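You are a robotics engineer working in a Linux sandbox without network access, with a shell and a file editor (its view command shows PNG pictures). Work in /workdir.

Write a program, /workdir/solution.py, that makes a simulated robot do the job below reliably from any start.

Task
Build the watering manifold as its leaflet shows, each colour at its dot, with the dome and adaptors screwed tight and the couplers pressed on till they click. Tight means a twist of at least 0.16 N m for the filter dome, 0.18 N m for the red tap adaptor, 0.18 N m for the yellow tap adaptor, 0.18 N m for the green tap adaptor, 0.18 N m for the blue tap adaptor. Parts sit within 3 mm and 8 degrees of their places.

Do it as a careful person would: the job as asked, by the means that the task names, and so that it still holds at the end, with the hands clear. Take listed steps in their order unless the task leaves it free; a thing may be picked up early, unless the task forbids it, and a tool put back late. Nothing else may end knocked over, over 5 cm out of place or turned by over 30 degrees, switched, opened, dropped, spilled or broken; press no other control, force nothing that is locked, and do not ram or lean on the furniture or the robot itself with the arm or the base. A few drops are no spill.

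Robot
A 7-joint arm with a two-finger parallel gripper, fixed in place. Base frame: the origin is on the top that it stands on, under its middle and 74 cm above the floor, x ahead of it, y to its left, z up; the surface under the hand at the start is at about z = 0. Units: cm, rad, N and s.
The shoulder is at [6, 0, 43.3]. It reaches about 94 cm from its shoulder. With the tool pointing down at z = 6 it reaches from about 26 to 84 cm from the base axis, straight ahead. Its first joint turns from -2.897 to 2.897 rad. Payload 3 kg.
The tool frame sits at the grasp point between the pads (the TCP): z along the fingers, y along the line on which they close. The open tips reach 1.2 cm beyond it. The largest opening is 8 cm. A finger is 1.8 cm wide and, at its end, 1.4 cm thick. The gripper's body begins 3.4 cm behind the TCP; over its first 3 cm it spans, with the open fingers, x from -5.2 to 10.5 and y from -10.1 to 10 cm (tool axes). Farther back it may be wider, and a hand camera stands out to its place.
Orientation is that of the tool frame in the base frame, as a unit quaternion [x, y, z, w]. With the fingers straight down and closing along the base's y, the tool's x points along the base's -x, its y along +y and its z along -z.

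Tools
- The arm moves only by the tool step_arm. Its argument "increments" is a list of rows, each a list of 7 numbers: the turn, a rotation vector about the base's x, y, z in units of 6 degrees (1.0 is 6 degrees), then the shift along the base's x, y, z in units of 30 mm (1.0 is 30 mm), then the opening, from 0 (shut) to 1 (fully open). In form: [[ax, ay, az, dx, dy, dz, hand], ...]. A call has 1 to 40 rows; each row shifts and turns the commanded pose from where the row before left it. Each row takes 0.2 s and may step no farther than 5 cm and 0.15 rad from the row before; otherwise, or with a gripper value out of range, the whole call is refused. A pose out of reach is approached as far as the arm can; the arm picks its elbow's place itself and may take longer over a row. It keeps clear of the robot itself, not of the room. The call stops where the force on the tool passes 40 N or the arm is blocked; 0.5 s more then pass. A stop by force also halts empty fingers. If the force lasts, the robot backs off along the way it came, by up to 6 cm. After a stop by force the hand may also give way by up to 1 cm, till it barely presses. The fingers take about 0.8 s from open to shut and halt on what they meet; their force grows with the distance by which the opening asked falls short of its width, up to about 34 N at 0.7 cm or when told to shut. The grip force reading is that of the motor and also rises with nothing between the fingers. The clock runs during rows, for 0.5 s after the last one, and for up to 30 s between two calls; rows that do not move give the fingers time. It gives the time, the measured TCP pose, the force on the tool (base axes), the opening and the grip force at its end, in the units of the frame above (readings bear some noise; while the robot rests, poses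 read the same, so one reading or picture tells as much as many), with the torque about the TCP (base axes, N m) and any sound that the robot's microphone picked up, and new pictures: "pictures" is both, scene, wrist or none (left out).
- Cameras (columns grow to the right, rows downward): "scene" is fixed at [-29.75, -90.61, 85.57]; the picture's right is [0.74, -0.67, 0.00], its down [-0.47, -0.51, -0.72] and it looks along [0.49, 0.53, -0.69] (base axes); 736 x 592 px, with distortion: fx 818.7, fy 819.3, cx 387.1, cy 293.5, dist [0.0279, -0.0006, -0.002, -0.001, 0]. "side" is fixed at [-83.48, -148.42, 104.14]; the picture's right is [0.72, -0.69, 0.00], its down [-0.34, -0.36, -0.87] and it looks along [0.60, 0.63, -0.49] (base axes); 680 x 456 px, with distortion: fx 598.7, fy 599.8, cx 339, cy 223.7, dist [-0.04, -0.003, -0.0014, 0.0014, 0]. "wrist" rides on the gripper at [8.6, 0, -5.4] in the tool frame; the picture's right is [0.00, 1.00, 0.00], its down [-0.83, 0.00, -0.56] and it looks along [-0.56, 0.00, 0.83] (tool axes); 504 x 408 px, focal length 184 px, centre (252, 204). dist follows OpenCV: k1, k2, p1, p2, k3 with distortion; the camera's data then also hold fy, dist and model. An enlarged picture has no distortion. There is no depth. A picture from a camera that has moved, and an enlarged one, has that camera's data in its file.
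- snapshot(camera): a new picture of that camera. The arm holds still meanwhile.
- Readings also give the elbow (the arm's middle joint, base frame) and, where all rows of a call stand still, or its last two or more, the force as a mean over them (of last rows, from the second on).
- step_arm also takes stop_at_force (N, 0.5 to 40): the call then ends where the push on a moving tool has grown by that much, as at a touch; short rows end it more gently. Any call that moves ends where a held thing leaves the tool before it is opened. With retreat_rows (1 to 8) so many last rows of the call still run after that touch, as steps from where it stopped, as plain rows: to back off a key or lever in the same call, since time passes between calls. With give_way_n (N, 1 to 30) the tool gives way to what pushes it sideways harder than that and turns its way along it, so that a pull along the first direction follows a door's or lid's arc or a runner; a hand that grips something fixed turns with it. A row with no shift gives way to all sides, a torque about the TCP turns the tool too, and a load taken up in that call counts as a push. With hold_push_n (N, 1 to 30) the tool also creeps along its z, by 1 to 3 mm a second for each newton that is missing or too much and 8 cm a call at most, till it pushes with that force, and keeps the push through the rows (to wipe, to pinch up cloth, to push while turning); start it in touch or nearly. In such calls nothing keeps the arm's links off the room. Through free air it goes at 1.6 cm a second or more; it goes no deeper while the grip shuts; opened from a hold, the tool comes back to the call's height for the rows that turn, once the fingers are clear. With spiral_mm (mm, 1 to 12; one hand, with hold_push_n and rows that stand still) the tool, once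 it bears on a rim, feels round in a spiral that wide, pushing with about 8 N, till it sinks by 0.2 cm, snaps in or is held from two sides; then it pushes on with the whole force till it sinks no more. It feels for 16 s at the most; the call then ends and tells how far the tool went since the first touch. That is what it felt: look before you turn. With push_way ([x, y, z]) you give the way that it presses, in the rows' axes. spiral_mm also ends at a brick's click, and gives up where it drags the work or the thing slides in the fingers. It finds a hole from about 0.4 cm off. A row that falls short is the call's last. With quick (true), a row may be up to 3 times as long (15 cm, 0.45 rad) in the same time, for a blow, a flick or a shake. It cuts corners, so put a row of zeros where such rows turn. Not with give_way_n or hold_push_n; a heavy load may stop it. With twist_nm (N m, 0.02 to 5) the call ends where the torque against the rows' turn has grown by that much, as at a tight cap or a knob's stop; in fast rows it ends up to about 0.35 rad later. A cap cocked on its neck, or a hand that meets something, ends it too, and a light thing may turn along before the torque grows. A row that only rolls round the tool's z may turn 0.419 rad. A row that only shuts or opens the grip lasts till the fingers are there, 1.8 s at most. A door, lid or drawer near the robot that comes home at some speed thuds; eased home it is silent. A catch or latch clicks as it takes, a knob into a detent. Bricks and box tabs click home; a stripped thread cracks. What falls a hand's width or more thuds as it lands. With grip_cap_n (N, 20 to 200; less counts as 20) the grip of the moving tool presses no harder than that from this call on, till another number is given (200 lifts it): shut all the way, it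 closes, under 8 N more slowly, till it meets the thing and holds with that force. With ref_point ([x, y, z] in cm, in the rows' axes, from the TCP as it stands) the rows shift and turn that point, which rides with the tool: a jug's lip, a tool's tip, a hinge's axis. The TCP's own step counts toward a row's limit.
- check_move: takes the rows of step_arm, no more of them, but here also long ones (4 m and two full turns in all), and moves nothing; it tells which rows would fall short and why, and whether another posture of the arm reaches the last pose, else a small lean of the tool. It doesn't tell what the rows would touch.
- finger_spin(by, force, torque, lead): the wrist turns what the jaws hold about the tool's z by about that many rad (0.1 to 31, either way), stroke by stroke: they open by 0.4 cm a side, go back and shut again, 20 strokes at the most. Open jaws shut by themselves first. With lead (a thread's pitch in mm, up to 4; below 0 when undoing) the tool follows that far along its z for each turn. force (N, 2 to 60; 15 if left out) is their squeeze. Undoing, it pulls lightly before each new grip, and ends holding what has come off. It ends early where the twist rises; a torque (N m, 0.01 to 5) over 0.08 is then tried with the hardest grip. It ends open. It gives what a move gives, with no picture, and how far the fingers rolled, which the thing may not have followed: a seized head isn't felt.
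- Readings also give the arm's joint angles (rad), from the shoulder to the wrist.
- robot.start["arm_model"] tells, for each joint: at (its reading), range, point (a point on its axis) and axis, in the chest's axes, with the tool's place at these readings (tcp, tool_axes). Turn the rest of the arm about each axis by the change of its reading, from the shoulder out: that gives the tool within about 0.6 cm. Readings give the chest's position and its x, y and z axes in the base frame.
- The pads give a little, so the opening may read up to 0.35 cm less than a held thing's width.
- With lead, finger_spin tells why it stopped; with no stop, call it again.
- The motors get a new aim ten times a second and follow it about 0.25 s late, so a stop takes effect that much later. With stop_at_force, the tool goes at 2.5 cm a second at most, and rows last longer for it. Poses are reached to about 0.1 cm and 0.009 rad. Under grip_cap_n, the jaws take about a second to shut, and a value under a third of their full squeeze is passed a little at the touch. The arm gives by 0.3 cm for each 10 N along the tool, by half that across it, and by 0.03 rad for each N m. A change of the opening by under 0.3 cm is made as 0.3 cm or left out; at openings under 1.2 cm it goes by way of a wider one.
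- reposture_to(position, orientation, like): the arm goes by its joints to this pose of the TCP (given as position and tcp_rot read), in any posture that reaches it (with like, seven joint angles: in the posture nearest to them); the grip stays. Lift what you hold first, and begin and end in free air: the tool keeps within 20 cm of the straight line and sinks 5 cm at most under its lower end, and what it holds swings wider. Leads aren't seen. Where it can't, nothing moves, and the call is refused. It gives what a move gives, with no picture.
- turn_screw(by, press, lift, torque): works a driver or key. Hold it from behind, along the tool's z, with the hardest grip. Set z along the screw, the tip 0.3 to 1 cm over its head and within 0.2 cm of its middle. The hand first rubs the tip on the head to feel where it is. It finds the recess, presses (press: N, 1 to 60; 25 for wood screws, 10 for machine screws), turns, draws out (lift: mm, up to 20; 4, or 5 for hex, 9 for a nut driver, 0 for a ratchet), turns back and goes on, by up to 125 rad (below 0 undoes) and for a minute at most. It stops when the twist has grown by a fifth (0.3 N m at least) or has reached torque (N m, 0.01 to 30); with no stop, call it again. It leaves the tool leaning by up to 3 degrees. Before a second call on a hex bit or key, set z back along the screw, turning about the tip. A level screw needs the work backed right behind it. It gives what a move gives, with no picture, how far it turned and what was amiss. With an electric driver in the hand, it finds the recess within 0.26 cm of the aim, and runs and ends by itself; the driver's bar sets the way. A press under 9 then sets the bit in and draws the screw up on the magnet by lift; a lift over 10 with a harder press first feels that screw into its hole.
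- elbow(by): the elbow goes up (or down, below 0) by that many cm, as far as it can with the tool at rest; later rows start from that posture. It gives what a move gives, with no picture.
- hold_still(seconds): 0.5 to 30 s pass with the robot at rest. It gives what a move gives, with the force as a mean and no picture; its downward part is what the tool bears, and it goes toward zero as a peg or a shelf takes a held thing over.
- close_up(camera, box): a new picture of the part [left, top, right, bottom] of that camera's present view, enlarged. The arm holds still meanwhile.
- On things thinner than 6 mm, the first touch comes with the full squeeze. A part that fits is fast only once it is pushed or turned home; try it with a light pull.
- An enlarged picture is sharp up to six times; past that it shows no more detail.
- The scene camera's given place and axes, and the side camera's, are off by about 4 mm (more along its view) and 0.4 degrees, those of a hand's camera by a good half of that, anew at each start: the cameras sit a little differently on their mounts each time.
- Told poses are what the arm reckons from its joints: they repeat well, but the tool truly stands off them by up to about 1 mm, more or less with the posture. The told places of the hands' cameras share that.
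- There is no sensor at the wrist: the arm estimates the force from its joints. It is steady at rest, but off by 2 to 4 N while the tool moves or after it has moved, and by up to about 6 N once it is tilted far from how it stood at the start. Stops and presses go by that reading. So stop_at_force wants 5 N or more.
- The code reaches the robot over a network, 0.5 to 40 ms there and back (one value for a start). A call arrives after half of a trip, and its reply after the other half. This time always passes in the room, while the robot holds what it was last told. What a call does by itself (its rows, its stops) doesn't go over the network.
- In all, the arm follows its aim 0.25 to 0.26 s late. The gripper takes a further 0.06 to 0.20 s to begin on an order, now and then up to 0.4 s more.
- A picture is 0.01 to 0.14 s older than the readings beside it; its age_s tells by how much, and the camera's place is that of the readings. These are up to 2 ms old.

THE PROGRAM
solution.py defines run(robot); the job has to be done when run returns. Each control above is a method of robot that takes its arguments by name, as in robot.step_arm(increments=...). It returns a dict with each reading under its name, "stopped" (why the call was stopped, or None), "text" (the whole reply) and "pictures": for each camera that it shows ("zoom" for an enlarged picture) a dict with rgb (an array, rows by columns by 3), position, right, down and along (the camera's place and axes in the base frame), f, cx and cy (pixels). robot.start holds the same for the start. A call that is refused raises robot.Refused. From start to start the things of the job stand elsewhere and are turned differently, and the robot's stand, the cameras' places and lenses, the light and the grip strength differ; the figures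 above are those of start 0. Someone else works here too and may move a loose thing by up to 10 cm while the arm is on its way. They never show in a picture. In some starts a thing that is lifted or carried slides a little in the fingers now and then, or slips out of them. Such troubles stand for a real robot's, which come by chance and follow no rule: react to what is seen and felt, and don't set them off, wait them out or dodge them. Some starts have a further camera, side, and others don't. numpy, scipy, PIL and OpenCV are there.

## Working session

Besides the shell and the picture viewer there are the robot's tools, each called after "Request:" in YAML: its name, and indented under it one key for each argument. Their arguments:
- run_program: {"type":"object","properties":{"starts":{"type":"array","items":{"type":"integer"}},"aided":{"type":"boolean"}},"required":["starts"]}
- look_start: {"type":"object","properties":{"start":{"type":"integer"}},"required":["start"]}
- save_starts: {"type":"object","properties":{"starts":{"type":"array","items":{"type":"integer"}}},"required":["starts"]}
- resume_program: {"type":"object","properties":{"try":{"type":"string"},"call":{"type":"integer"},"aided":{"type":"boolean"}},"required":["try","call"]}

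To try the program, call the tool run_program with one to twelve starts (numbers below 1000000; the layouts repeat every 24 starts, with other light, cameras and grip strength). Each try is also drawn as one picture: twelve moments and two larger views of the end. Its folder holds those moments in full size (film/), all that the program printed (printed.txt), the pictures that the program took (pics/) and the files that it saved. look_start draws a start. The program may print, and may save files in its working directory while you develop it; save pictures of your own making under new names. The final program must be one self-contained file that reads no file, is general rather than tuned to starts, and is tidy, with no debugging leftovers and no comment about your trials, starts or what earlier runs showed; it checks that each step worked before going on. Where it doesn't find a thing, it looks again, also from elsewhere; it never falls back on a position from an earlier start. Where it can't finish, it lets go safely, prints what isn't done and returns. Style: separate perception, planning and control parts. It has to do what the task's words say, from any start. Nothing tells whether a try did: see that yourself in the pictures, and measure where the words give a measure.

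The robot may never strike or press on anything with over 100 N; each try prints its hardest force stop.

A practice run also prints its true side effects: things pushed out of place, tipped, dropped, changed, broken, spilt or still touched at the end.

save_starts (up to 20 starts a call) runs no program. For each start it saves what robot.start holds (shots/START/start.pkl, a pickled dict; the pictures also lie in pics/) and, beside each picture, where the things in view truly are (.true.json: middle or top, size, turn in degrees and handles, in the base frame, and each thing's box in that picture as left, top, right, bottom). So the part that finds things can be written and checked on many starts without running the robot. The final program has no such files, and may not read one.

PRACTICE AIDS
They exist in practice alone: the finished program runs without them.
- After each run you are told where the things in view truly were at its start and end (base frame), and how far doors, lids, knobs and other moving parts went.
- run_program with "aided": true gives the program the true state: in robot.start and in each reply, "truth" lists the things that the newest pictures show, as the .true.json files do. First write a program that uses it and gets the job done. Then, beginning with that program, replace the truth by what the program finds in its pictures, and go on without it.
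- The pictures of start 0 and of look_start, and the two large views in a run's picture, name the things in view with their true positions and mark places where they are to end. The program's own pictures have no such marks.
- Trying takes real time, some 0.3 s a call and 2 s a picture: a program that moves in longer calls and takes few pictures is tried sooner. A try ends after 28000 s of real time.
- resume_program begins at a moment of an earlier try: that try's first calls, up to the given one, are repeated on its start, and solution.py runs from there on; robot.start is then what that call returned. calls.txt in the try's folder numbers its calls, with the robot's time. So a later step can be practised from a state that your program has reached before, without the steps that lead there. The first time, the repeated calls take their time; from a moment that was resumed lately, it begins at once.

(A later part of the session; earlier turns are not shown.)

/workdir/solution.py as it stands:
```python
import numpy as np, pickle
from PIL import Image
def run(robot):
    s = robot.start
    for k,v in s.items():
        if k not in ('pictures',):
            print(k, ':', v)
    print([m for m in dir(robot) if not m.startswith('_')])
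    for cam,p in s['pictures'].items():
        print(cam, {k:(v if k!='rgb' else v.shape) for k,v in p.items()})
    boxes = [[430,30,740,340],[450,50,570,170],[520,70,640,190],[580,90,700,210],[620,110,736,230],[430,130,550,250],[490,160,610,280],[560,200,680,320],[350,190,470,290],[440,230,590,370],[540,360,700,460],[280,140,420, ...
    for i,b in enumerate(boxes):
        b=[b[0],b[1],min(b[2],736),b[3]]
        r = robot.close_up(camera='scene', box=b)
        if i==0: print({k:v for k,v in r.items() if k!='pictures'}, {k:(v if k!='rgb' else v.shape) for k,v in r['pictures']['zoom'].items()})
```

```bash
cd /workdir; mkdir -p dev; cat > dev/montage.py <<'EOF'
import sys
from PIL import Image
def montage(paths, out, cols=2, w=None):
    ims=[Image.open(p).convert('RGB') for p in paths]
    if w: ims=[i.resize((w,int(i.height*w/i.width)), Image.LANCZOS) for i in ims]
    W=max(i.width for i in ims); H=max(i.height for i in ims)
    rows=(len(ims)+cols-1)//cols
    m=Image.new('RGB',(W*cols,H*rows))
    for k,i in enumerate(ims): m.paste(i,((k%cols)*W,(k//cols)*H))
    m.save(out)
if __name__=='__main__':
    montage(sys.argv[4:], sys.argv[1], int(sys.argv[2]), int(sys.argv[3]) or None)
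EOF
python3 dev/montage.py dev/m1.png 2 0 shots/{1,2,3,4}/pics/000_scene.png
python3 dev/montage.py dev/m2.png 2 0 shots/{5,6,7,8}/pics/000_scene.png
python3 dev/montage.py dev/m3.png 2 0 shots/{9,10,11,12}/pics/000_scene.png
python3 - <<'EOF'
import pickle, json, glob
for s in range(14):
    d=pickle.load(open(f'shots/{s}/start.pkl','rb'))
    T={}
    for f in glob.glob(f'shots/{s}/pics/*.true.json'):
        for t in json.load(open(f))['things']:
            T[(t['name'],tuple(t['centre']))]=t
    print('---',s,d['position'],list(d['pictures']), d['pictures']['scene']['position'], d['pictures']['scene']['rgb'].shape, d['pictures']['scene']['f'], d['pictures']['wrist']['f'], len(T))
    print('; '.join(f"{t['name']} {t['centre']} y{t['yaw']:.0f} t{t['tilt']}" for t in T.values()))
EOF
```

```text
--- 0 [43.75, -20.78, 29.37] ['scene', 'wrist', 'side'] [-29.75 -90.61  85.57] (592, 736, 3) 818.7 183.7 16
watering manifold [39.4, -32.4, 3.8] y-86 t0; filter screen [25.7, -15.6, 3.0] y25 t0; flow insert [26.9, -32.4, 1.3] y58 t0; flow insert [21.5, -39.1, 1.3] y56 t0; flow insert [24.3, -46.5, 1.3] y107 t0; flow insert [42.0, -67.6, 1.3] y-173 t0; filter dome [47.3, -5.7, 2.4] y-158 t90; red tap adaptor [35.7, -3.8, 1.6] y82 t90; red hose coupler [19.0, -59.6, 3.0] y155 t0; yellow tap adaptor [10.1, -31.7, 1.6] y-35 t90; yellow hose coupler [27.5, -39.0, 1.5] y120 t90; green tap adaptor [17.9, -5.1, 1.6] y34 t90; green hose coupler [28.8, -74.2, 1.5] y-102 t90; blue tap adaptor [25.5, -23.2, 1.6] y-151 t90; blue hose coupler [16.7, -44.6, 1.5] y91 t90; leaflet [57.9, -34.8, 13.3] y-90 t0
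--- 1 [32.29, 36.22, 31.39] ['scene', 'wrist', 'side'] [84.24 -3.7  89.35] (592, 736, 3) 615.7 183.7 16
watering manifold [36.0, 40.4, 3.8] y1 t0; filter screen [22.8, 16.4, 3.0] y77 t0; flow insert [54.3, 23.5, 1.3] y-13 t0; flow insert [74.4, 39.2, 1.3] y-43 t0; flow insert [63.8, 43.9, 1.3] y89 t0; flow insert [37.6, 29.7, 1.3] y63 t0; filter dome [9.9, 39.4, 2.4] y70 t90; red tap adaptor [-0.9, 27.6, 1.6] y-113 t90; red hose coupler [62.6, 17.2, 1.5] y155 t90; yellow tap adaptor [26.6, 27.3, 1.6] y-153 t90; yellow hose coupler [35.1, 18.6, 1.5] y-114 t90; green tap adaptor [8.0, 26.2, 1.6] y-159 t90; green hose coupler [72.8, 21.7, 1.5] y56 t90; blue tap adaptor [28.9, 17.3, 1.6] y-80 t90; blue hose coupler [46.0, 27.6, 1.5] y-47 t90; leaflet [34.8, 57.9, 13.3] y0 t0
--- 2 [1.94, -42.83, 34.93] ['scene', 'wrist', 'side'] [  3.97 -94.65  86.93] (592, 736, 3) 556.7 183.7 15
watering manifold [40.2, -36.0, 3.8] y-92 t0; filter screen [29.5, -23.1, 3.0] y-6 t0; flow insert [12.5, -67.9, 1.3] y147 t0; flow insert [54.2, -65.5, 1.3] y117 t0; flow insert [29.4, -38.9, 1.3] y28 t0; flow insert [46.3, -61.4, 1.3] y96 t0; filter dome [48.7, 3.2, 2.4] y-71 t90; red tap adaptor [24.2, -5.3, 1.6] y90 t90; red hose coupler [14.5, -52.7, 1.5] y-163 t90; yellow tap adaptor [15.5, -21.5, 1.6] y116 t90; yellow hose coupler [20.4, -42.8, 1.5] y-32 t90; green tap adaptor [28.8, 4.8, 1.6] y-149 t90; green hose coupler [24.0, -62.5, 1.5] y108 t90; blue tap adaptor [42.0, -10.6, 1.6] y146 t90; blue hose coupler [27.8, -47.8, 1.5] y-86 t90
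--- 3 [44.62, -11.48, 25.97] ['scene', 'wrist', 'side'] [ 21.73 -48.5   96.76] (592, 736, 3) 562.5 183.7 16
watering manifold [40.1, 3.0, 3.8] y-90 t0; filter screen [13.3, 40.8, 3.0] y-97 t0; flow insert [30.4, 6.7, 1.3] y-43 t0; flow insert [11.7, -31.2, 1.3] y79 t0; flow insert [21.1, -28.4, 1.3] y-29 t0; flow insert [50.1, -19.1, 1.3] y143 t0; filter dome [39.0, 46.1, 2.4] y119 t90; red tap adaptor [21.7, 23.9, 2.5] y-176 t0; red hose coupler [22.6, -20.7, 1.5] y-25 t90; yellow tap adaptor [28.5, 15.4, 1.6] y75 t90; yellow hose coupler [24.5, -3.8, 1.5] y-33 t90; green tap adaptor [23.7, 40.5, 1.6] y-136 t90; green hose coupler [28.9, -31.6, 1.5] y-92 t90; blue hose coupler [23.5, -10.9, 1.5] y162 t90; leaflet [56.9, 6.2, 13.3] y-90 t0; insert block [34.5, -21.3, 0.9] y-90 t0
--- 4 [41.64, 24.92, 36.21] ['scene', 'wrist', 'side'] [  4.99 -49.91  71.21] (592, 736, 3) 299.3 183.7 15
watering manifold [46.5, -8.7, 3.8] y-141 t0; filter screen [58.9, 22.7, 3.0] y29 t0; flow insert [29.5, -22.3, 1.3] y3 t0; flow insert [33.5, 0.6, 1.3] y135 t0; flow insert [9.0, -31.0, 1.3] y25 t0; flow insert [4.9, -35.4, 1.3] y58 t0; filter dome [63.0, 15.7, 2.4] y73 t90; red tap adaptor [49.9, 14.1, 1.6] y50 t90; red hose coupler [17.0, -6.3, 1.5] y167 t90; yellow tap adaptor [30.9, 10.1, 1.6] y49 t90; yellow hose coupler [23.5, -11.3, 1.5] y-64 t90; green tap adaptor [45.9, 20.8, 1.6] y-84 t90; green hose coupler [5.6, -19.4, 1.5] y-167 t90; blue tap adaptor [38.5, 10.5, 2.5] y122 t0; blue hose coupler [14.9, -15.8, 1.5] y77 t90
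--- 5 [43.55, 3.94, 32.66] ['scene', 'wrist', 'side'] [ 37.14 -39.93  73.77] (592, 736, 3) 694.9 183.7 16
watering manifold [39.5, 37.3, 3.8] y-90 t0; filter screen [29.9, 68.5, 3.0] y33 t0; flow insert [23.4, -5.6, 1.3] y-149 t0; flow insert [56.7, 9.1, 1.3] y123 t0; flow insert [43.0, 5.7, 1.3] y-118 t0; flow insert [27.5, 36.6, 1.3] y-63 t0; filter dome [43.9, 69.4, 2.4] y4 t90; red tap adaptor [17.7, 60.5, 1.6] y-74 t90; red hose coupler [18.5, 0.8, 1.5] y127 t90; yellow tap adaptor [23.6, 42.9, 1.6] y16 t90; yellow hose coupler [24.7, 28.6, 1.5] y-30 t90; green tap adaptor [10.6, 60.4, 2.5] y179 t0; green hose coupler [40.2, -3.9, 1.5] y-171 t90; blue tap adaptor [34.5, 59.5, 1.6] y168 t90; blue hose coupler [20.4, 20.8, 1.5] y72 t90; insert block [34.5, 8.7, 0.9] y-90 t0
--- 6 [49.03, 14.63, 35.64] ['scene', 'wrist', 'side'] [ -28.87 -101.83   89.5 ] (592, 736, 3) 795.4 183.7 15
watering manifold [38.6, -18.1, 3.8] y-134 t0; filter screen [57.6, 18.4, 3.0] y-143 t0; flow insert [14.6, -23.0, 1.3] y89 t0; flow insert [2.0, -46.9, 1.3] y-98 t0; flow insert [22.5, -12.1, 1.3] y147 t0; flow insert [10.0, -43.0, 1.3] y45 t0; filter dome [57.8, 2.8, 2.4] y99 t90; red tap adaptor [35.6, 17.0, 1.6] y154 t90; red hose coupler [7.9, -18.5, 1.5] y-94 t90; yellow tap adaptor [38.6, 4.7, 1.6] y-46 t90; yellow hose coupler [32.2, -3.5, 1.5] y-19 t90; green tap adaptor [41.2, 23.7, 1.6] y70 t90; green hose coupler [3.5, -26.2, 3.0] y155 t0; blue tap adaptor [48.1, 5.2, 1.6] y21 t90; blue hose coupler [17.0, -16.1, 1.5] y56 t90
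--- 7 [44.44, -19.4, 34.78] ['scene', 'wrist', 'side'] [-30.59 -89.85  74.75] (592, 736, 3) 671.8 183.7 16
watering manifold [39.5, -34.8, 3.8] y-89 t0; filter screen [41.7, -0.6, 3.0] y-173 t0; flow insert [39.0, -69.6, 1.3] y-179 t0; flow insert [21.4, -75.9, 1.3] y21 t0; flow insert [25.7, -39.1, 1.3] y83 t0; flow insert [22.1, -43.4, 1.3] y18 t0; filter dome [26.3, -7.8, 2.4] y163 t90; red tap adaptor [8.2, -19.7, 1.6] y-100 t90; red hose coupler [17.6, -53.9, 1.5] y-13 t90; yellow tap adaptor [17.2, -27.3, 1.6] y-164 t90; yellow hose coupler [17.1, -34.1, 1.5] y-23 t90; green tap adaptor [26.4, 6.1, 1.6] y64 t90; green hose coupler [23.6, -63.3, 1.5] y-175 t90; blue tap adaptor [24.6, -29.5, 1.6] y88 t90; blue hose coupler [29.3, -46.1, 1.5] y98 t90; leaflet [57.4, -34.4, 13.3] y-89 t0
--- 8 [7.09, 41.86, 34.0] ['scene', 'wrist', 'side'] [84.88  6.5  93.41] (592, 736, 3) 552.7 183.7 16
watering manifold [33.4, 40.0, 3.8] y-1 t0; filter screen [29.6, 23.3, 3.0] y79 t0; flow insert [49.0, 23.4, 1.3] y-7 t0; flow insert [75.1, 35.8, 1.3] y-145 t0; flow insert [74.9, 44.7, 1.3] y169 t0; flow insert [62.3, 50.8, 1.3] y-158 t0; filter dome [7.8, 34.4, 2.4] y-52 t90; red tap adaptor [22.4, 8.4, 1.6] y-180 t90; red hose coupler [61.1, 25.9, 1.5] y61 t90; yellow tap adaptor [22.6, 29.0, 1.6] y-159 t90; yellow hose coupler [42.8, 24.6, 1.5] y-86 t90; green tap adaptor [-4.5, 26.4, 1.6] y-51 t90; green hose coupler [69.4, 24.7, 1.5] y-127 t90; blue tap adaptor [29.4, 17.3, 1.6] y25 t90; blue hose coupler [52.4, 17.8, 3.0] y-89 t0; leaflet [34.8, 57.9, 13.3] y0 t0
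--- 9 [31.49, -35.15, 33.19] ['scene', 'wrist', 'side'] [ -41.92 -160.34  108.9 ] (592, 736, 3) 818.7 183.7 16
watering manifold [38.7, -29.6, 3.8] y-87 t0; filter screen [23.6, -29.8, 3.0] y-167 t0; flow insert [17.3, -68.3, 1.3] y7 t0; flow insert [51.5, -67.1, 1.3] y57 t0; flow insert [27.1, -53.7, 1.3] y34 t0; flow insert [22.5, -59.1, 1.3] y-136 t0; filter dome [29.0, 0.4, 2.4] y-163 t90; red tap adaptor [6.7, -22.1, 1.6] y-57 t90; red hose coupler [16.2, -53.7, 3.0] y-175 t0; yellow tap adaptor [15.7, -20.1, 1.6] y37 t90; yellow hose coupler [22.2, -36.3, 1.5] y96 t90; green tap adaptor [18.9, -2.1, 1.6] y-83 t90; green hose coupler [11.1, -61.7, 3.0] y173 t0; blue tap adaptor [27.3, -22.4, 1.6] y-28 t90; blue hose coupler [21.7, -49.4, 3.0] y167 t0; leaflet [57.9, -34.8, 13.3] y-90 t0
--- 10 [41.65, 24.92, 35.85] ['scene', 'wrist', 'side'] [  5.07 -49.94  71.21] (592, 736, 3) 356.4 183.7 15
watering manifold [55.3, -1.5, 3.8] y-138 t0; filter screen [58.5, 20.5, 3.0] y14 t0; flow insert [49.4, 9.2, 1.3] y153 t0; flow insert [27.5, 4.9, 1.3] y-41 t0; flow insert [39.4, -31.5, 1.3] y-1 t0; flow insert [32.6, -27.2, 1.3] y161 t0; filter dome [74.3, 19.7, 2.4] y84 t90; red tap adaptor [58.9, 29.7, 1.6] y129 t90; red hose coupler [21.6, -14.9, 1.5] y-44 t90; yellow tap adaptor [39.3, 21.3, 1.6] y-153 t90; yellow hose coupler [36.7, -0.9, 3.0] y107 t0; green tap adaptor [53.3, 41.8, 1.6] y-121 t90; green hose coupler [16.2, -25.5, 1.5] y70 t90; blue tap adaptor [53.3, 27.7, 1.6] y-40 t90; blue hose coupler [25.6, -7.4, 1.5] y167 t90
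--- 11 [25.66, 32.83, 32.17] ['scene', 'wrist', 'side'] [ 21.99 -49.91  55.67] (592, 736, 3) 354.3 183.7 16
watering manifold [39.0, 15.2, 3.8] y-90 t0; filter screen [42.1, 49.2, 3.0] y-40 t0; flow insert [26.8, -3.0, 1.3] y87 t0; flow insert [38.7, -23.1, 1.3] y24 t0; flow insert [29.7, 9.3, 1.3] y-56 t0; flow insert [52.0, -11.3, 1.3] y137 t0; filter dome [34.2, 37.6, 3.2] y174 t0; red tap adaptor [20.6, 35.3, 1.6] y-6 t90; red hose coupler [16.4, -9.0, 1.5] y-50 t90; yellow tap adaptor [29.4, 30.0, 1.6] y-81 t90; yellow hose coupler [21.6, 15.9, 1.5] y10 t90; green tap adaptor [20.3, 45.4, 1.6] y109 t90; green hose coupler [20.2, -19.0, 1.5] y108 t90; blue tap adaptor [20.5, 27.6, 1.6] y-10 t90; blue hose coupler [24.7, -10.0, 1.5] y-71 t90; leaflet [57.9, 15.2, 13.3] y-90 t0
--- 12 [32.48, -32.26, 32.56] ['scene', 'wrist', 'side'] [82.51 18.71 92.54] (592, 736, 3) 818.7 183.7 16
watering manifold [35.9, -38.3, 3.8] y-178 t0; filter screen [57.0, -12.1, 3.0] y-161 t0; flow insert [3.8, -42.9, 1.3] y-10 t0; flow insert [27.3, -27.7, 1.3] y124 t0; flow insert [10.7, -45.6, 1.3] y32 t0; flow insert [-3.6, -38.1, 1.3] y8 t0; filter dome [68.1, -29.6, 2.4] y89 t90; red tap adaptor [60.3, -21.5, 1.6] y55 t90; red hose coupler [17.8, -16.3, 1.5] y-175 t90; yellow tap adaptor [38.9, -16.0, 1.6] y-37 t90; yellow hose coupler [30.0, -14.7, 1.5] y134 t90; green tap adaptor [77.3, -27.2, 1.6] y15 t90; green hose coupler [5.7, -23.4, 1.5] y105 t90; blue tap adaptor [44.9, -24.4, 2.5] y105 t0; blue hose coupler [19.8, -24.1, 3.0] y85 t0; leaflet [38.4, -57.0, 13.3] y180 t0
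--- 13 [4.84, 40.31, 33.78] ['scene', 'wrist', 'side'] [ 72.94 -11.66  91.63] (592, 736, 3) 646.9 183.7 16
watering manifold [35.7, 40.5, 3.8] y179 t0; filter screen [3.2, 29.0, 3.0] y93 t0; flow insert [59.8, 25.9, 1.3] y-6 t0; flow insert [66.0, 48.2, 1.1] y178 t116; flow insert [65.5, 27.0, 1.3] y26 t0; flow insert [71.7, 25.1, 1.3] y-145 t0; filter dome [11.5, 34.5, 2.4] y-148 t90; red tap adaptor [18.3, 10.0, 1.6] y-163 t90; red hose coupler [47.4, 16.6, 1.5] y-141 t90; yellow tap adaptor [22.1, 21.7, 1.6] y141 t90; yellow hose coupler [30.4, 24.0, 1.5] y-56 t90; green tap adaptor [-5.8, 26.6, 1.6] y17 t90; green hose coupler [61.8, 13.5, 3.0] y-113 t0; blue tap adaptor [11.3, 25.2, 1.6] y-74 t90; blue hose coupler [37.0, 16.3, 1.5] y85 t90; leaflet [34.8, 57.9, 13.3] y0 t0
```

View /workdir/dev/m1.png

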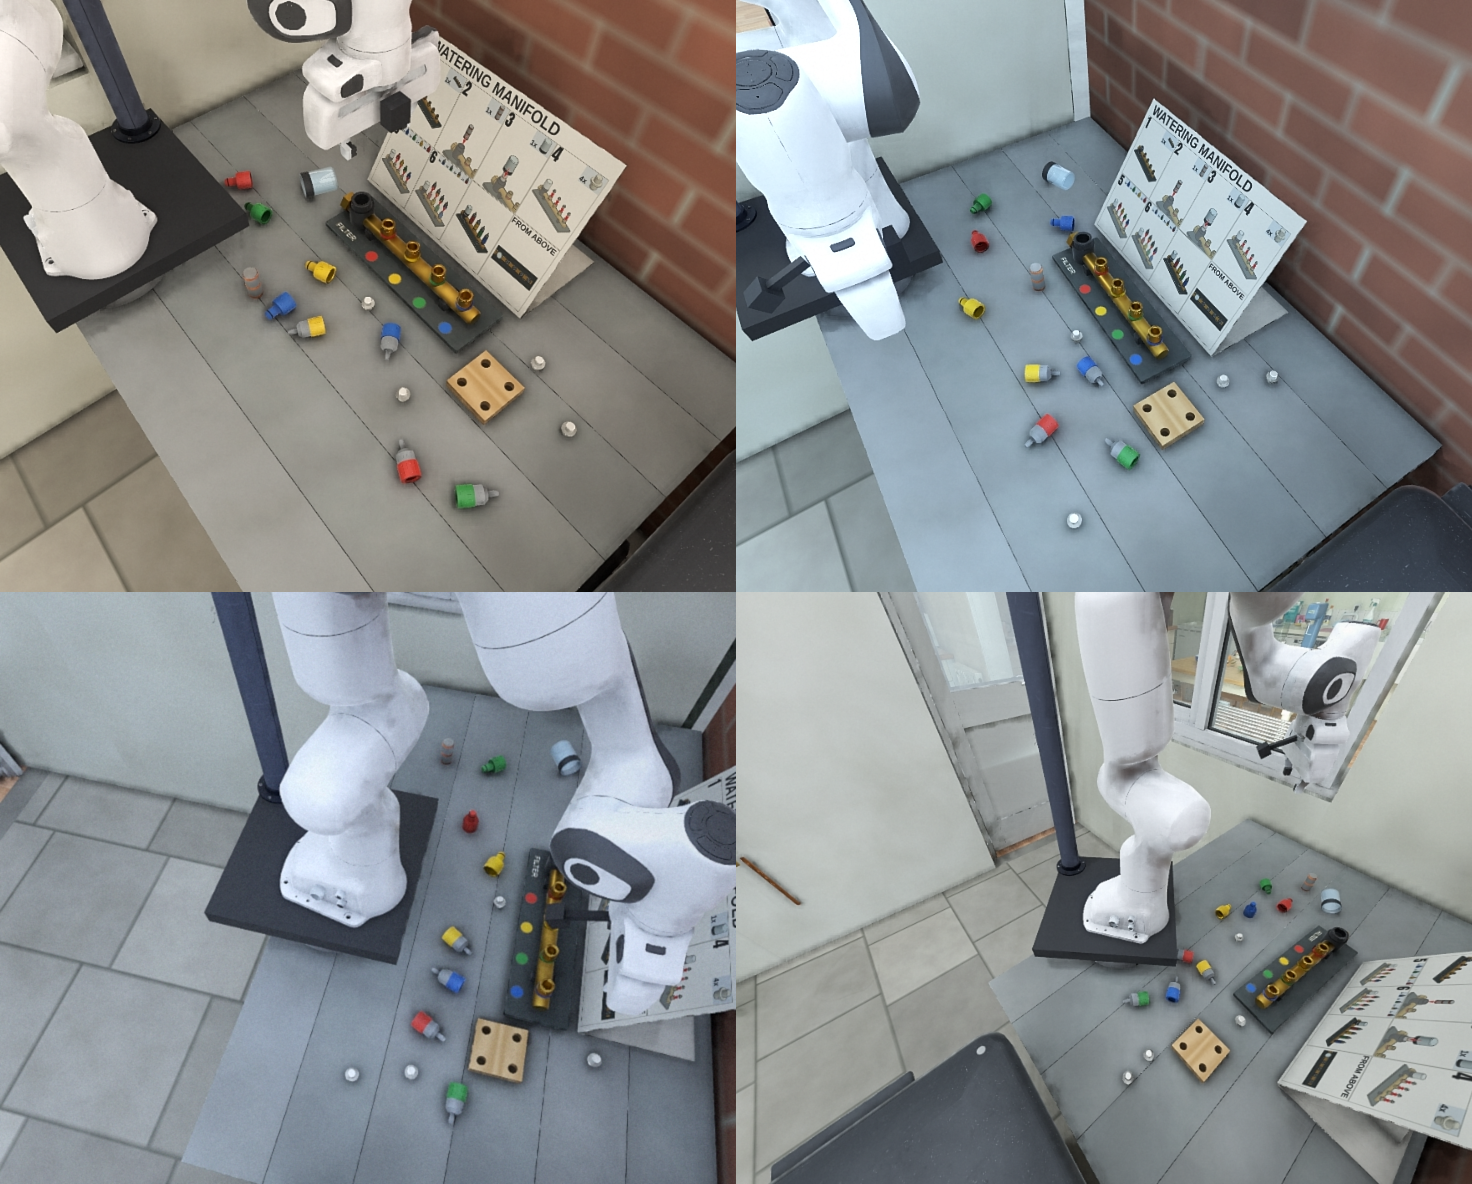

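View /workdir/dev/m2.png

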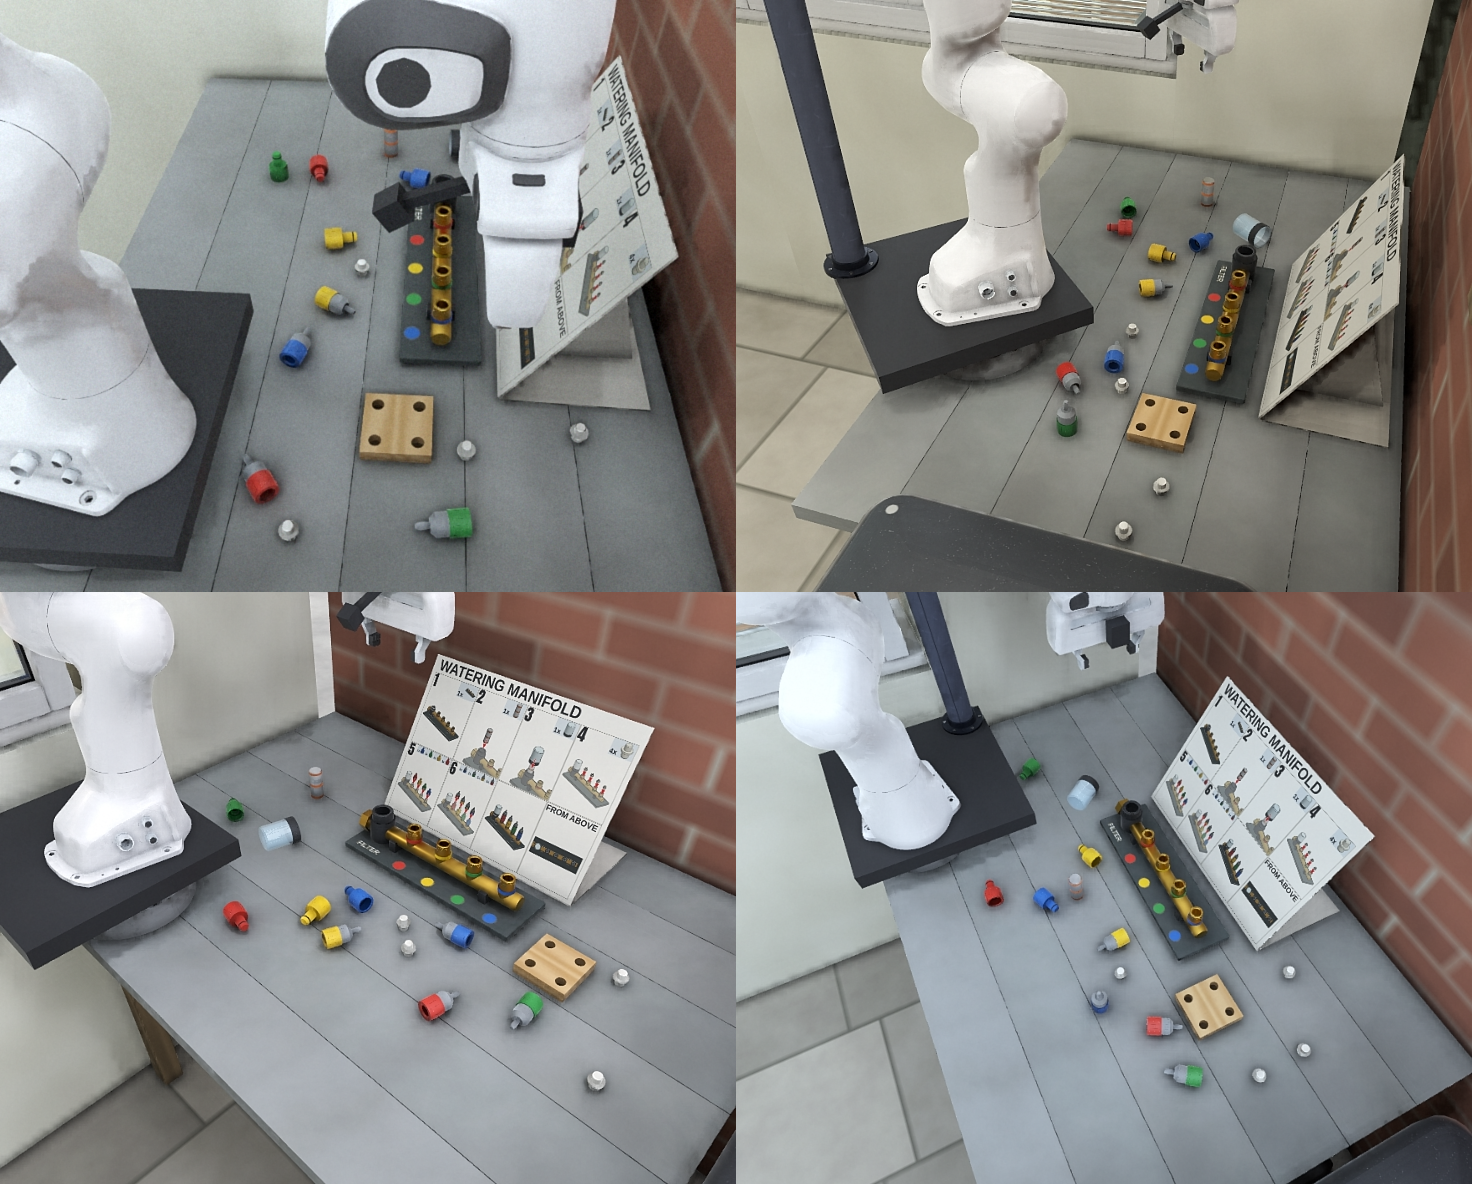

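View /workdir/dev/m3.png

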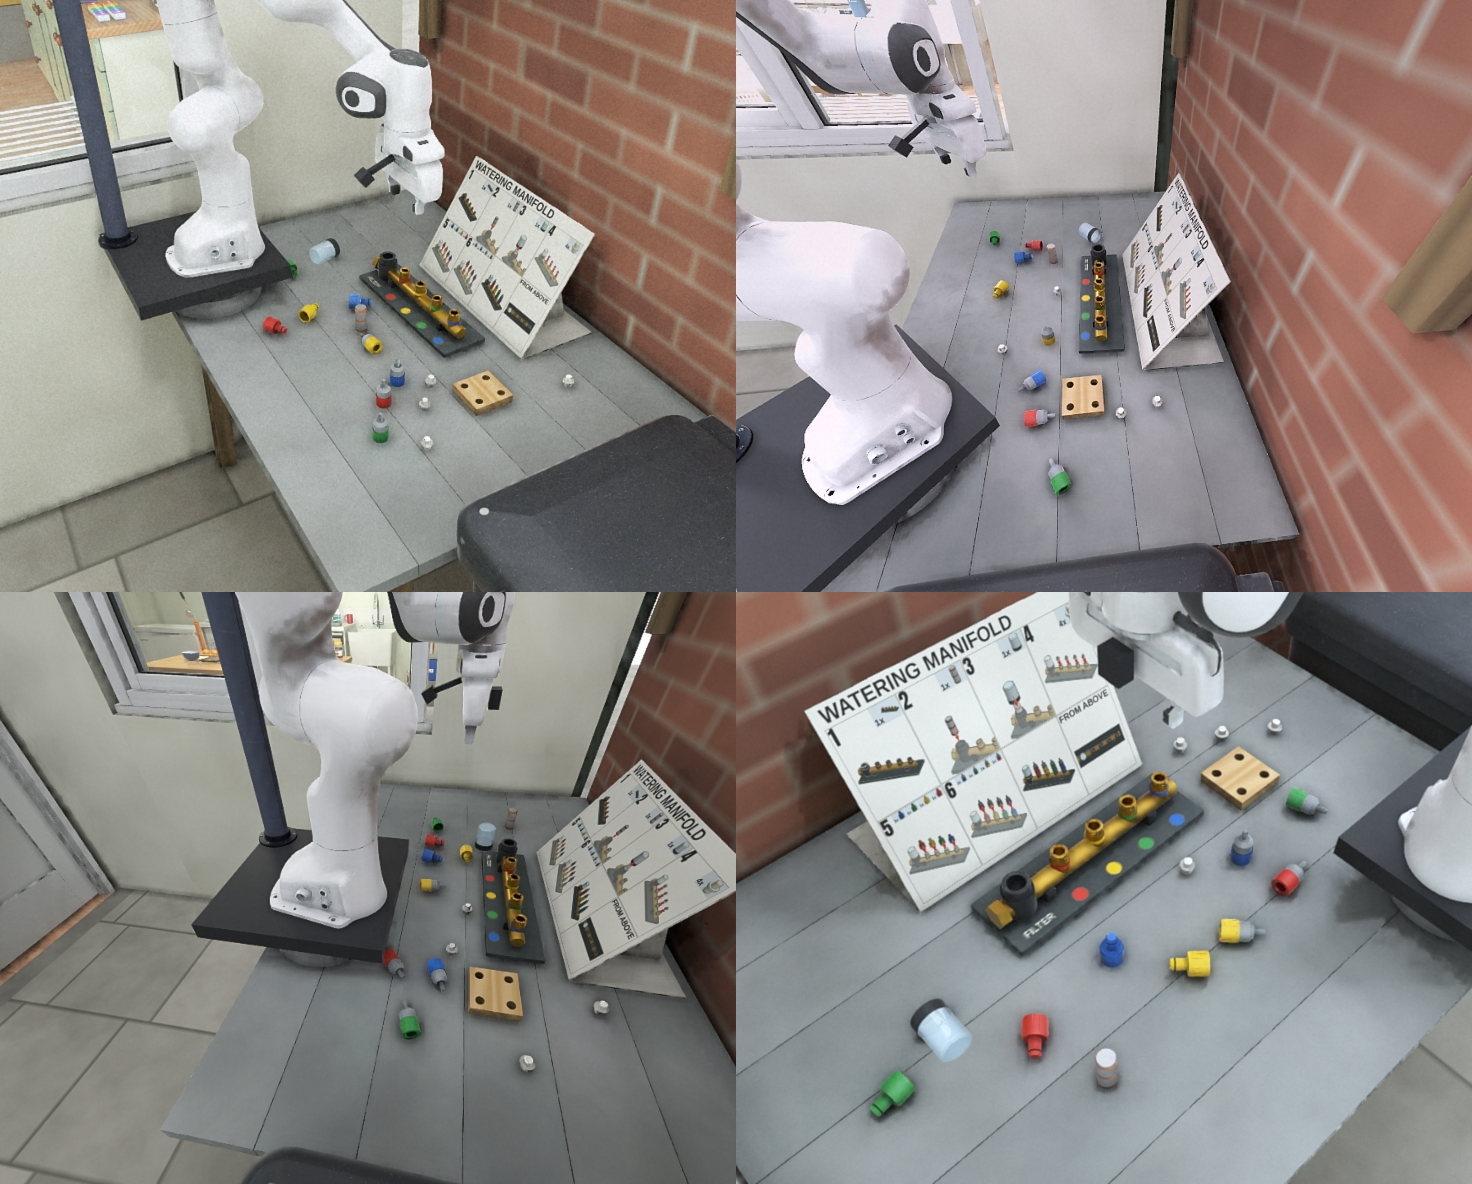

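```bash
cd /workdir; cat > dev/base.py <<'EOF'
import numpy as np, pickle, time
from scipy.spatial.transform import Rotation as Rot
np.set_printoptions(precision=3, suppress=True, linewidth=160)
def unit(v):
    v=np.asarray(v,float); return v/np.linalg.norm(v)
def frame(z, y):
    z=unit(z); y=unit(np.asarray(y,float)-np.dot(y,z)*z); return np.column_stack([np.cross(y,z),y,z])
def down(yaw=0.0, tilt=0.0):
    """yaw 0: tool x along -x. tilt>0: camera side goes up"""
    R=Rot.from_euler('z',yaw,degrees=True).as_matrix()@np.diag([-1.,1,-1])
    return R@Rot.from_euler('y',tilt,degrees=True).as_matrix()
class A:
    def __init__(s, robot):
        s.r=robot; s.upd(robot.start); s.hand=s.last['width']/8
    def upd(s,d):
        if 'position' in d:
            s.last=d; s.p=np.array(d['position'],float); s.R=Rot.from_quat(d['tcp_rot']).as_matrix(); s.q=np.array(d['joint angles'])
        return d
    def rows(s,p,R,step=3.0,turn=0.12,hand=None,p0=None,R0=None):
        p0=s.p if p0 is None else p0; R0=s.R if R0 is None else R0
        if hand is not None: s.hand=hand
        dp=np.asarray(p,float)-p0; rv=Rot.from_matrix(R@R0.T).as_rotvec()
        n=int(max(1,np.ceil(np.linalg.norm(dp)/step),np.ceil(np.linalg.norm(rv)/turn)))
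        return [[*(np.degrees(rv)/6/n),*(dp/3/n),min(1,max(0,s.hand))]]*n
    def go(s,p,R=None,step=3.0,turn=0.12,hand=None,show=False,**k):
        R=s.R if R is None else R
        rows=s.rows(p,R,step,turn,hand)
        for i in range(0,len(rows),40):
            d=s.upd(s.r.step_arm(increments=[list(map(float,r)) for r in rows[i:i+40]],**k))
            if d['stopped']: break
        e=np.linalg.norm(s.p-p); a=np.degrees(Rot.from_matrix(R@s.R.T).magnitude())
        if show or d['stopped'] or e>0.15 or a>1: print('go',np.array(p),'err %.2f cm %.1f deg'%(e,a),'|',d['text'].replace('\n','; '))
        return d
    def grip(s,hand,n=1,**k):
        s.hand=hand
        return s.upd(s.r.step_arm(increments=[[0,0,0,0,0,0,float(hand)]]*n,**k))
    def campose(s):
        Rc=np.array([[0,1,0],[-0.8272,0,-0.5619],[-0.5619,0,0.8272]]).T
        return s.p+s.R@np.array([8.63,0,-5.48]), s.R@Rc
    def zoom(s,P,rad,cam='wrist'):
        if cam=='wrist':
            c,Rc=s.campose(); f,cx,cy,W,H=183.7,252,204,504,408
        else:
            d=s.r.start['pictures'][cam] if cam in s.r.start['pictures'] else s.r.snapshot(camera=cam)['pictures'][cam]
            c=d['position']; Rc=np.column_stack([d['right'],d['down'],d['along']]); f,cx,cy=d['f'],d['cx'],d['cy']; H,W=d['rgb'].shape[:2]
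        v=Rc.T@(np.asarray(P)-c); u=np.array([cx+f*v[0]/v[2],cy+f*v[1]/v[2]]); h=f*rad/v[2]; w=h*W/H
        w=min(w,W/2);h=min(h,H/2)
        u=np.clip(u,[w,h],[W-w,H-h])
        return s.r.close_up(camera=cam,box=[float(u[0]-w),float(u[1]-h),float(u[0]+w),float(u[1]+h)])
def txt(d): return d['text'].replace('\n','; ')
def truth(d,name): return [t for t in d.get('truth',[]) if name in t['name']]
EOF
cat > dev/e1.py <<'EOF'
def run(robot):
    a=A(robot)
    cam=robot.start['pictures']['scene']
    P=np.array([25,-42,30.])
    v=unit(P-cam['position'])
    dn=unit(np.array([0,0,-1.])+v*v[2])
    a.go(P,down(0))
    # y along the view
    R1=frame(dn,v)
    print(robot.check_move(increments=a.rows(P,R1))['text'])
    a.go(P,R1); a.zoom(P-R1[:,2]*12,17,'scene'); a.zoom(P-R1[:,2]*4,8,'scene')
    R2=frame(dn,np.cross(dn,-v))
    a.go(P,R2); a.zoom(P-R2[:,2]*12,17,'scene'); a.zoom(P-R2[:,2]*4,8,'scene')
    print(txt(a.last))
    a.grip(0.4); a.zoom(P-R2[:,2]*3,6,'scene')
    print(txt(a.last))
    a.grip(1)
    a.go(P,down(0))
    # views of the manifold
    for p,yaw,tilt in [((42,-32,22),0,0),((42,-20,16),0,0),((42,-42,16),0,0),((39,-32,22),0,-30)]:
        a.go(np.array(p,float),down(yaw,tilt),pictures='wrist')
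        r=a.zoom([41,p[1],5],9)
        print(txt(a.last), r['text'], r['pictures']['zoom']['rgb'].shape)
EOF
cat dev/base.py dev/e1.py > solution.py; python3 dev/montage.py dev/m1.png 2 0 shots/13/pics/000_scene.png shots/13/pics/000_side.png
```

```text
(no output)
```

Request:
run_program:
  starts: [0]

```text
start 0: the program ran to its end; ended at 21 s after 20 calls; force stops 0; side effects: none; picture: runs/004_start0/film.png
truly, at the start (base frame, cm): watering manifold middle [39.4, -32.4, 3.8], turned -86.0 degrees; filter screen middle [25.7, -15.6, 3.0], turned 25.0 degrees; flow insert middle [26.9, -32.4, 1.3], turned 58.0 degrees; flow insert middle [21.5, -39.1, 1.3], turned 56.0 degrees; flow insert middle [24.3, -46.5, 1.3], turned 107.0 degrees; flow insert middle [42.0, -67.6, 1.3], turned -173.0 degrees; filter dome middle [47.3, -5.7, 2.4], turned -158.0 degrees; red tap adaptor middle [35.7, -3.8, 1.6], turned 82.0 degrees; red hose coupler middle [19.0, -59.6, 3.0], turned 155.0 degrees; yellow tap adaptor middle [10.1, -31.7, 1.6], turned -35.0 degrees; yellow hose coupler middle [27.5, -39.0, 1.5], turned 120.0 degrees; green tap adaptor middle [17.9, -5.1, 1.6], turned 34.0 degrees; green hose coupler middle [28.8, -74.2, 1.5], turned -102.0 degrees; blue tap adaptor middle [25.5, -23.2, 1.6], turned -151.0 degrees; blue hose coupler middle [16.7, -44.6, 1.5], turned 91.0 degrees; leaflet middle [57.9, -34.8, 13.3], turned -90.0 degrees
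truly, at the end (base frame, cm): watering manifold middle [39.4, -32.4, 3.8], turned -86.0 degrees; filter screen middle [25.7, -15.6, 3.0], turned 25.0 degrees; flow insert middle [26.9, -32.4, 1.3], turned 58.0 degrees; flow insert middle [21.5, -39.1, 1.3], turned 56.0 degrees; flow insert middle [24.3, -46.5, 1.3], turned 107.0 degrees; flow insert middle [42.0, -67.6, 1.3], turned -173.0 degrees; filter dome middle [47.3, -5.7, 2.4], turned -158.0 degrees; red tap adaptor middle [35.7, -3.8, 1.6], turned 82.0 degrees; red hose coupler middle [19.0, -59.6, 3.0], turned 155.0 degrees; yellow tap adaptor middle [10.1, -31.7, 1.6], turned -35.0 degrees; yellow hose coupler middle [27.5, -39.0, 1.5], turned 120.0 degrees; green tap adaptor middle [17.9, -5.1, 1.6], turned 34.0 degrees; green hose coupler middle [28.8, -74.2, 1.5], turned -102.0 degrees; blue tap adaptor middle [25.5, -23.2, 1.6], turned -151.0 degrees; blue hose coupler middle [16.7, -44.6, 1.5], turned 91.0 degrees; leaflet middle [57.9, -34.8, 13.3], turned -90.0 degrees
 0.0, 0.0], [0.0, 1.0, 0.0], [0.0, 0.0, 1.0]]
time_s: 9.5; position: [24.91, -42.11, 29.98]; tcp_rot: [-0.336, 0.885, -0.111, -0.302]; force: [-3.3, 1.9, 0.9]; mean force: [-3.22, 1.85, 1.02]; wrist_torque: [-0.16, -0.36, 0.31]; width: 3.15; grasp_force: 0.2; joint angles: [-0.777, -0.023, -0.206, 2.515, -0.969, 0.829, -0.965]; elbow: [10.01, -6.42, 75.08]; joints allow a turn about the tool's z of: [2.967, -2.618]; chest position: [-0.0, 0.03, 43.3]; chest axes: [[1.0, 0.0, 0.0], [0.0, 1.0, 0.0], [0.0, 0.0, 1.0]]
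time_s: 15.3; position: [42.02, -31.98, 21.9]; tcp_rot: [-0.002, 1.0, -0.002, -0.003]; force: [-0.9, -0.2, -0.1]; wrist_torque: [-0.04, -0.13, 0.11]; width: 7.96; grasp_force: 0.0; joint angles: [-0.586, 0.195, -0.133, 2.461, 0.042, 0.489, -0.759]; elbow: [17.2, -8.7, 72.69]; joints allow a turn about the tool's z of: [2.967, -2.967]; chest position: [-0.0, 0.03, 43.3]; chest axes: [[1.0, 0.0, 0.0], [0.0, 1.0, 0.0], [0.0, 0.0, 1.0]] 2.82 times; it has an f, cx and cy of its own (408, 504, 3)
time_s: 16.9; position: [41.95, -19.95, 16.03]; tcp_rot: [-0.002, 1.0, 0.0, 0.002]; force: [-1.3, 0.1, -0.3]; wrist_torque: [-0.03, -0.32, -0.11]; width: 7.96; grasp_force: 0.1; joint angles: [-0.496, 0.232, -0.009, 2.674, 0.017, 0.232, -0.524]; elbow: [19.39, -7.29, 72.2]; joints allow a turn about the tool's z of: [3.316, -4.014]; chest position: [-0.0, 0.03, 43.3]; chest axes: [[1.0, 0.0, 0.0], [0.0, 1.0, 0.0], [0.0, 0.0, 1.0]] 2.21 times; it has an f, cx and cy of its own (408, 504, 3)
time_s: 19.0; position: [42.04, -42.12, 16.06]; tcp_rot: [0.002, 1.0, 0.003, 0.001]; force: [-1.0, 0.4, 0.1]; wrist_torque: [-0.02, 0.13, 0.02]; width: 7.96; grasp_force: 0.1; joint angles: [-0.81, 0.487, -0.051, 2.189, 0.063, 0.471, -0.906]; elbow: [20.91, -16.32, 67.4]; joints allow a turn about the tool's z of: [3.665, -3.491]; chest position: [-0.0, 0.03, 43.3]; chest axes: [[1.0, 0.0, 0.0], [0.0, 1.0, 0.0], [0.0, 0.0, 1.0]] 2.21 times; it has an f, cx and cy of its own (408, 504, 3)
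time_s: 20.8; position: [38.99, -31.97, 21.97]; tcp_rot: [-0.001, 0.966, -0.001, 0.259]; force: [0.2, 0.0, -0.4]; wrist_torque: [-0.02, -0.1, 0.03]; width: 7.96; grasp_force: 0.0; joint angles: [-1.618, 0.208, 0.88, 2.58, 1.347, 0.204, -2.087]; elbow: [11.8, -12.01, 73.09]; joints allow a turn about the tool's z of: [4.189, -3.665]; chest position: [-0.0, 0.03, 43.3]; chest axes: [[1.0, 0.0, 0.0], [0.0, 1.0, 0.0], [0.0, 0.0, 1.0]] 2.29 times; it has an f, cx and cy of its own (408, 504, 3)
```

View /workdir/dev/m1.png

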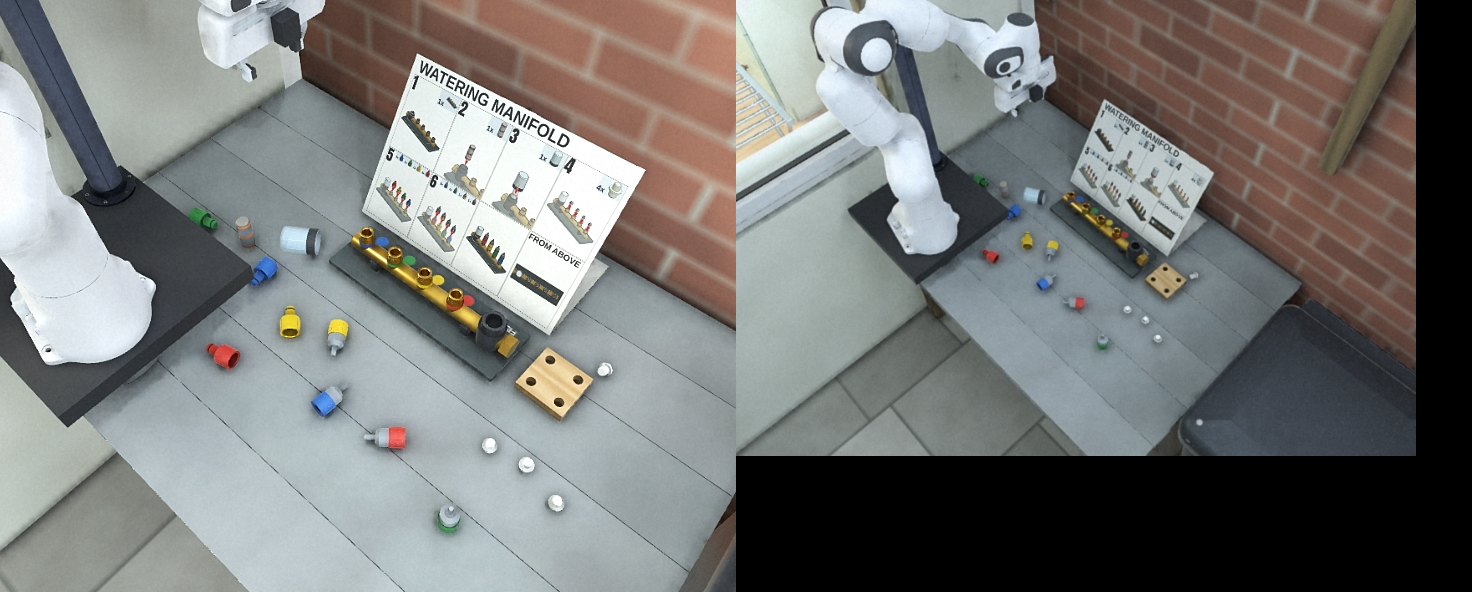

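```bash
cd /workdir; ls runs/004_start0/pics/*.png; head -c 600 runs/004_start0/printed.txt; cd runs/004_start0/pics; python3 ../../../dev/montage.py ../../../dev/m1.png 2 0 $(ls *zoom.png | head -4); python3 ../../../dev/montage.py ../../../dev/m2.png 3 0 $(ls *.png | tail -9)
```

```text
runs/004_start0/pics/000_scene.png
runs/004_start0/pics/000_side.png
runs/004_start0/pics/000_wrist.png
runs/004_start0/pics/004_zoom.png
runs/004_start0/pics/005_zoom.png
runs/004_start0/pics/008_zoom.png
runs/004_start0/pics/009_zoom.png
runs/004_start0/pics/011_zoom.png
runs/004_start0/pics/014_wrist.png
runs/004_start0/pics/016_zoom.png
runs/004_start0/pics/017_wrist.png
runs/004_start0/pics/018_zoom.png
runs/004_start0/pics/019_wrist.png
runs/004_start0/pics/020_zoom.png
runs/004_start0/pics/021_wrist.png
runs/004_start0/pics/023_zoom.png
every row is in reach
time_s: 8.4; position: [24.91, -42.11, 29.99]; tcp_rot: [-0.335, 0.886, -0.111, -0.302]; force: [-3.1, 1.8, 1.0]; wrist_torque: [-0.14, -0.35, 0.31]; width: 8.0; grasp_force: 0.1; joint angles: [-0.777, -0.023, -0.206, 2.515, -0.969, 0.829, -0.963]; elbow: [10.0, -6.29, 75.08]; joints allow a turn about the tool's z of: [2.967, -2.618]; chest position: [-0.0, 0.03, 43.3]; chest axes: [[1.0, 0.0, 0.0], [0.0, 1.0, 0.0], [0.0, 0.0, 1.0]]
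time_s: 9.5; position: [24.91, -42.11, 29.98]; tcp_rot: [-0.336, 0.885, -0.111, -0.302]; force: [-3.3, 1.9, 0.9]; mean force: [-3.22, 1.85,
```

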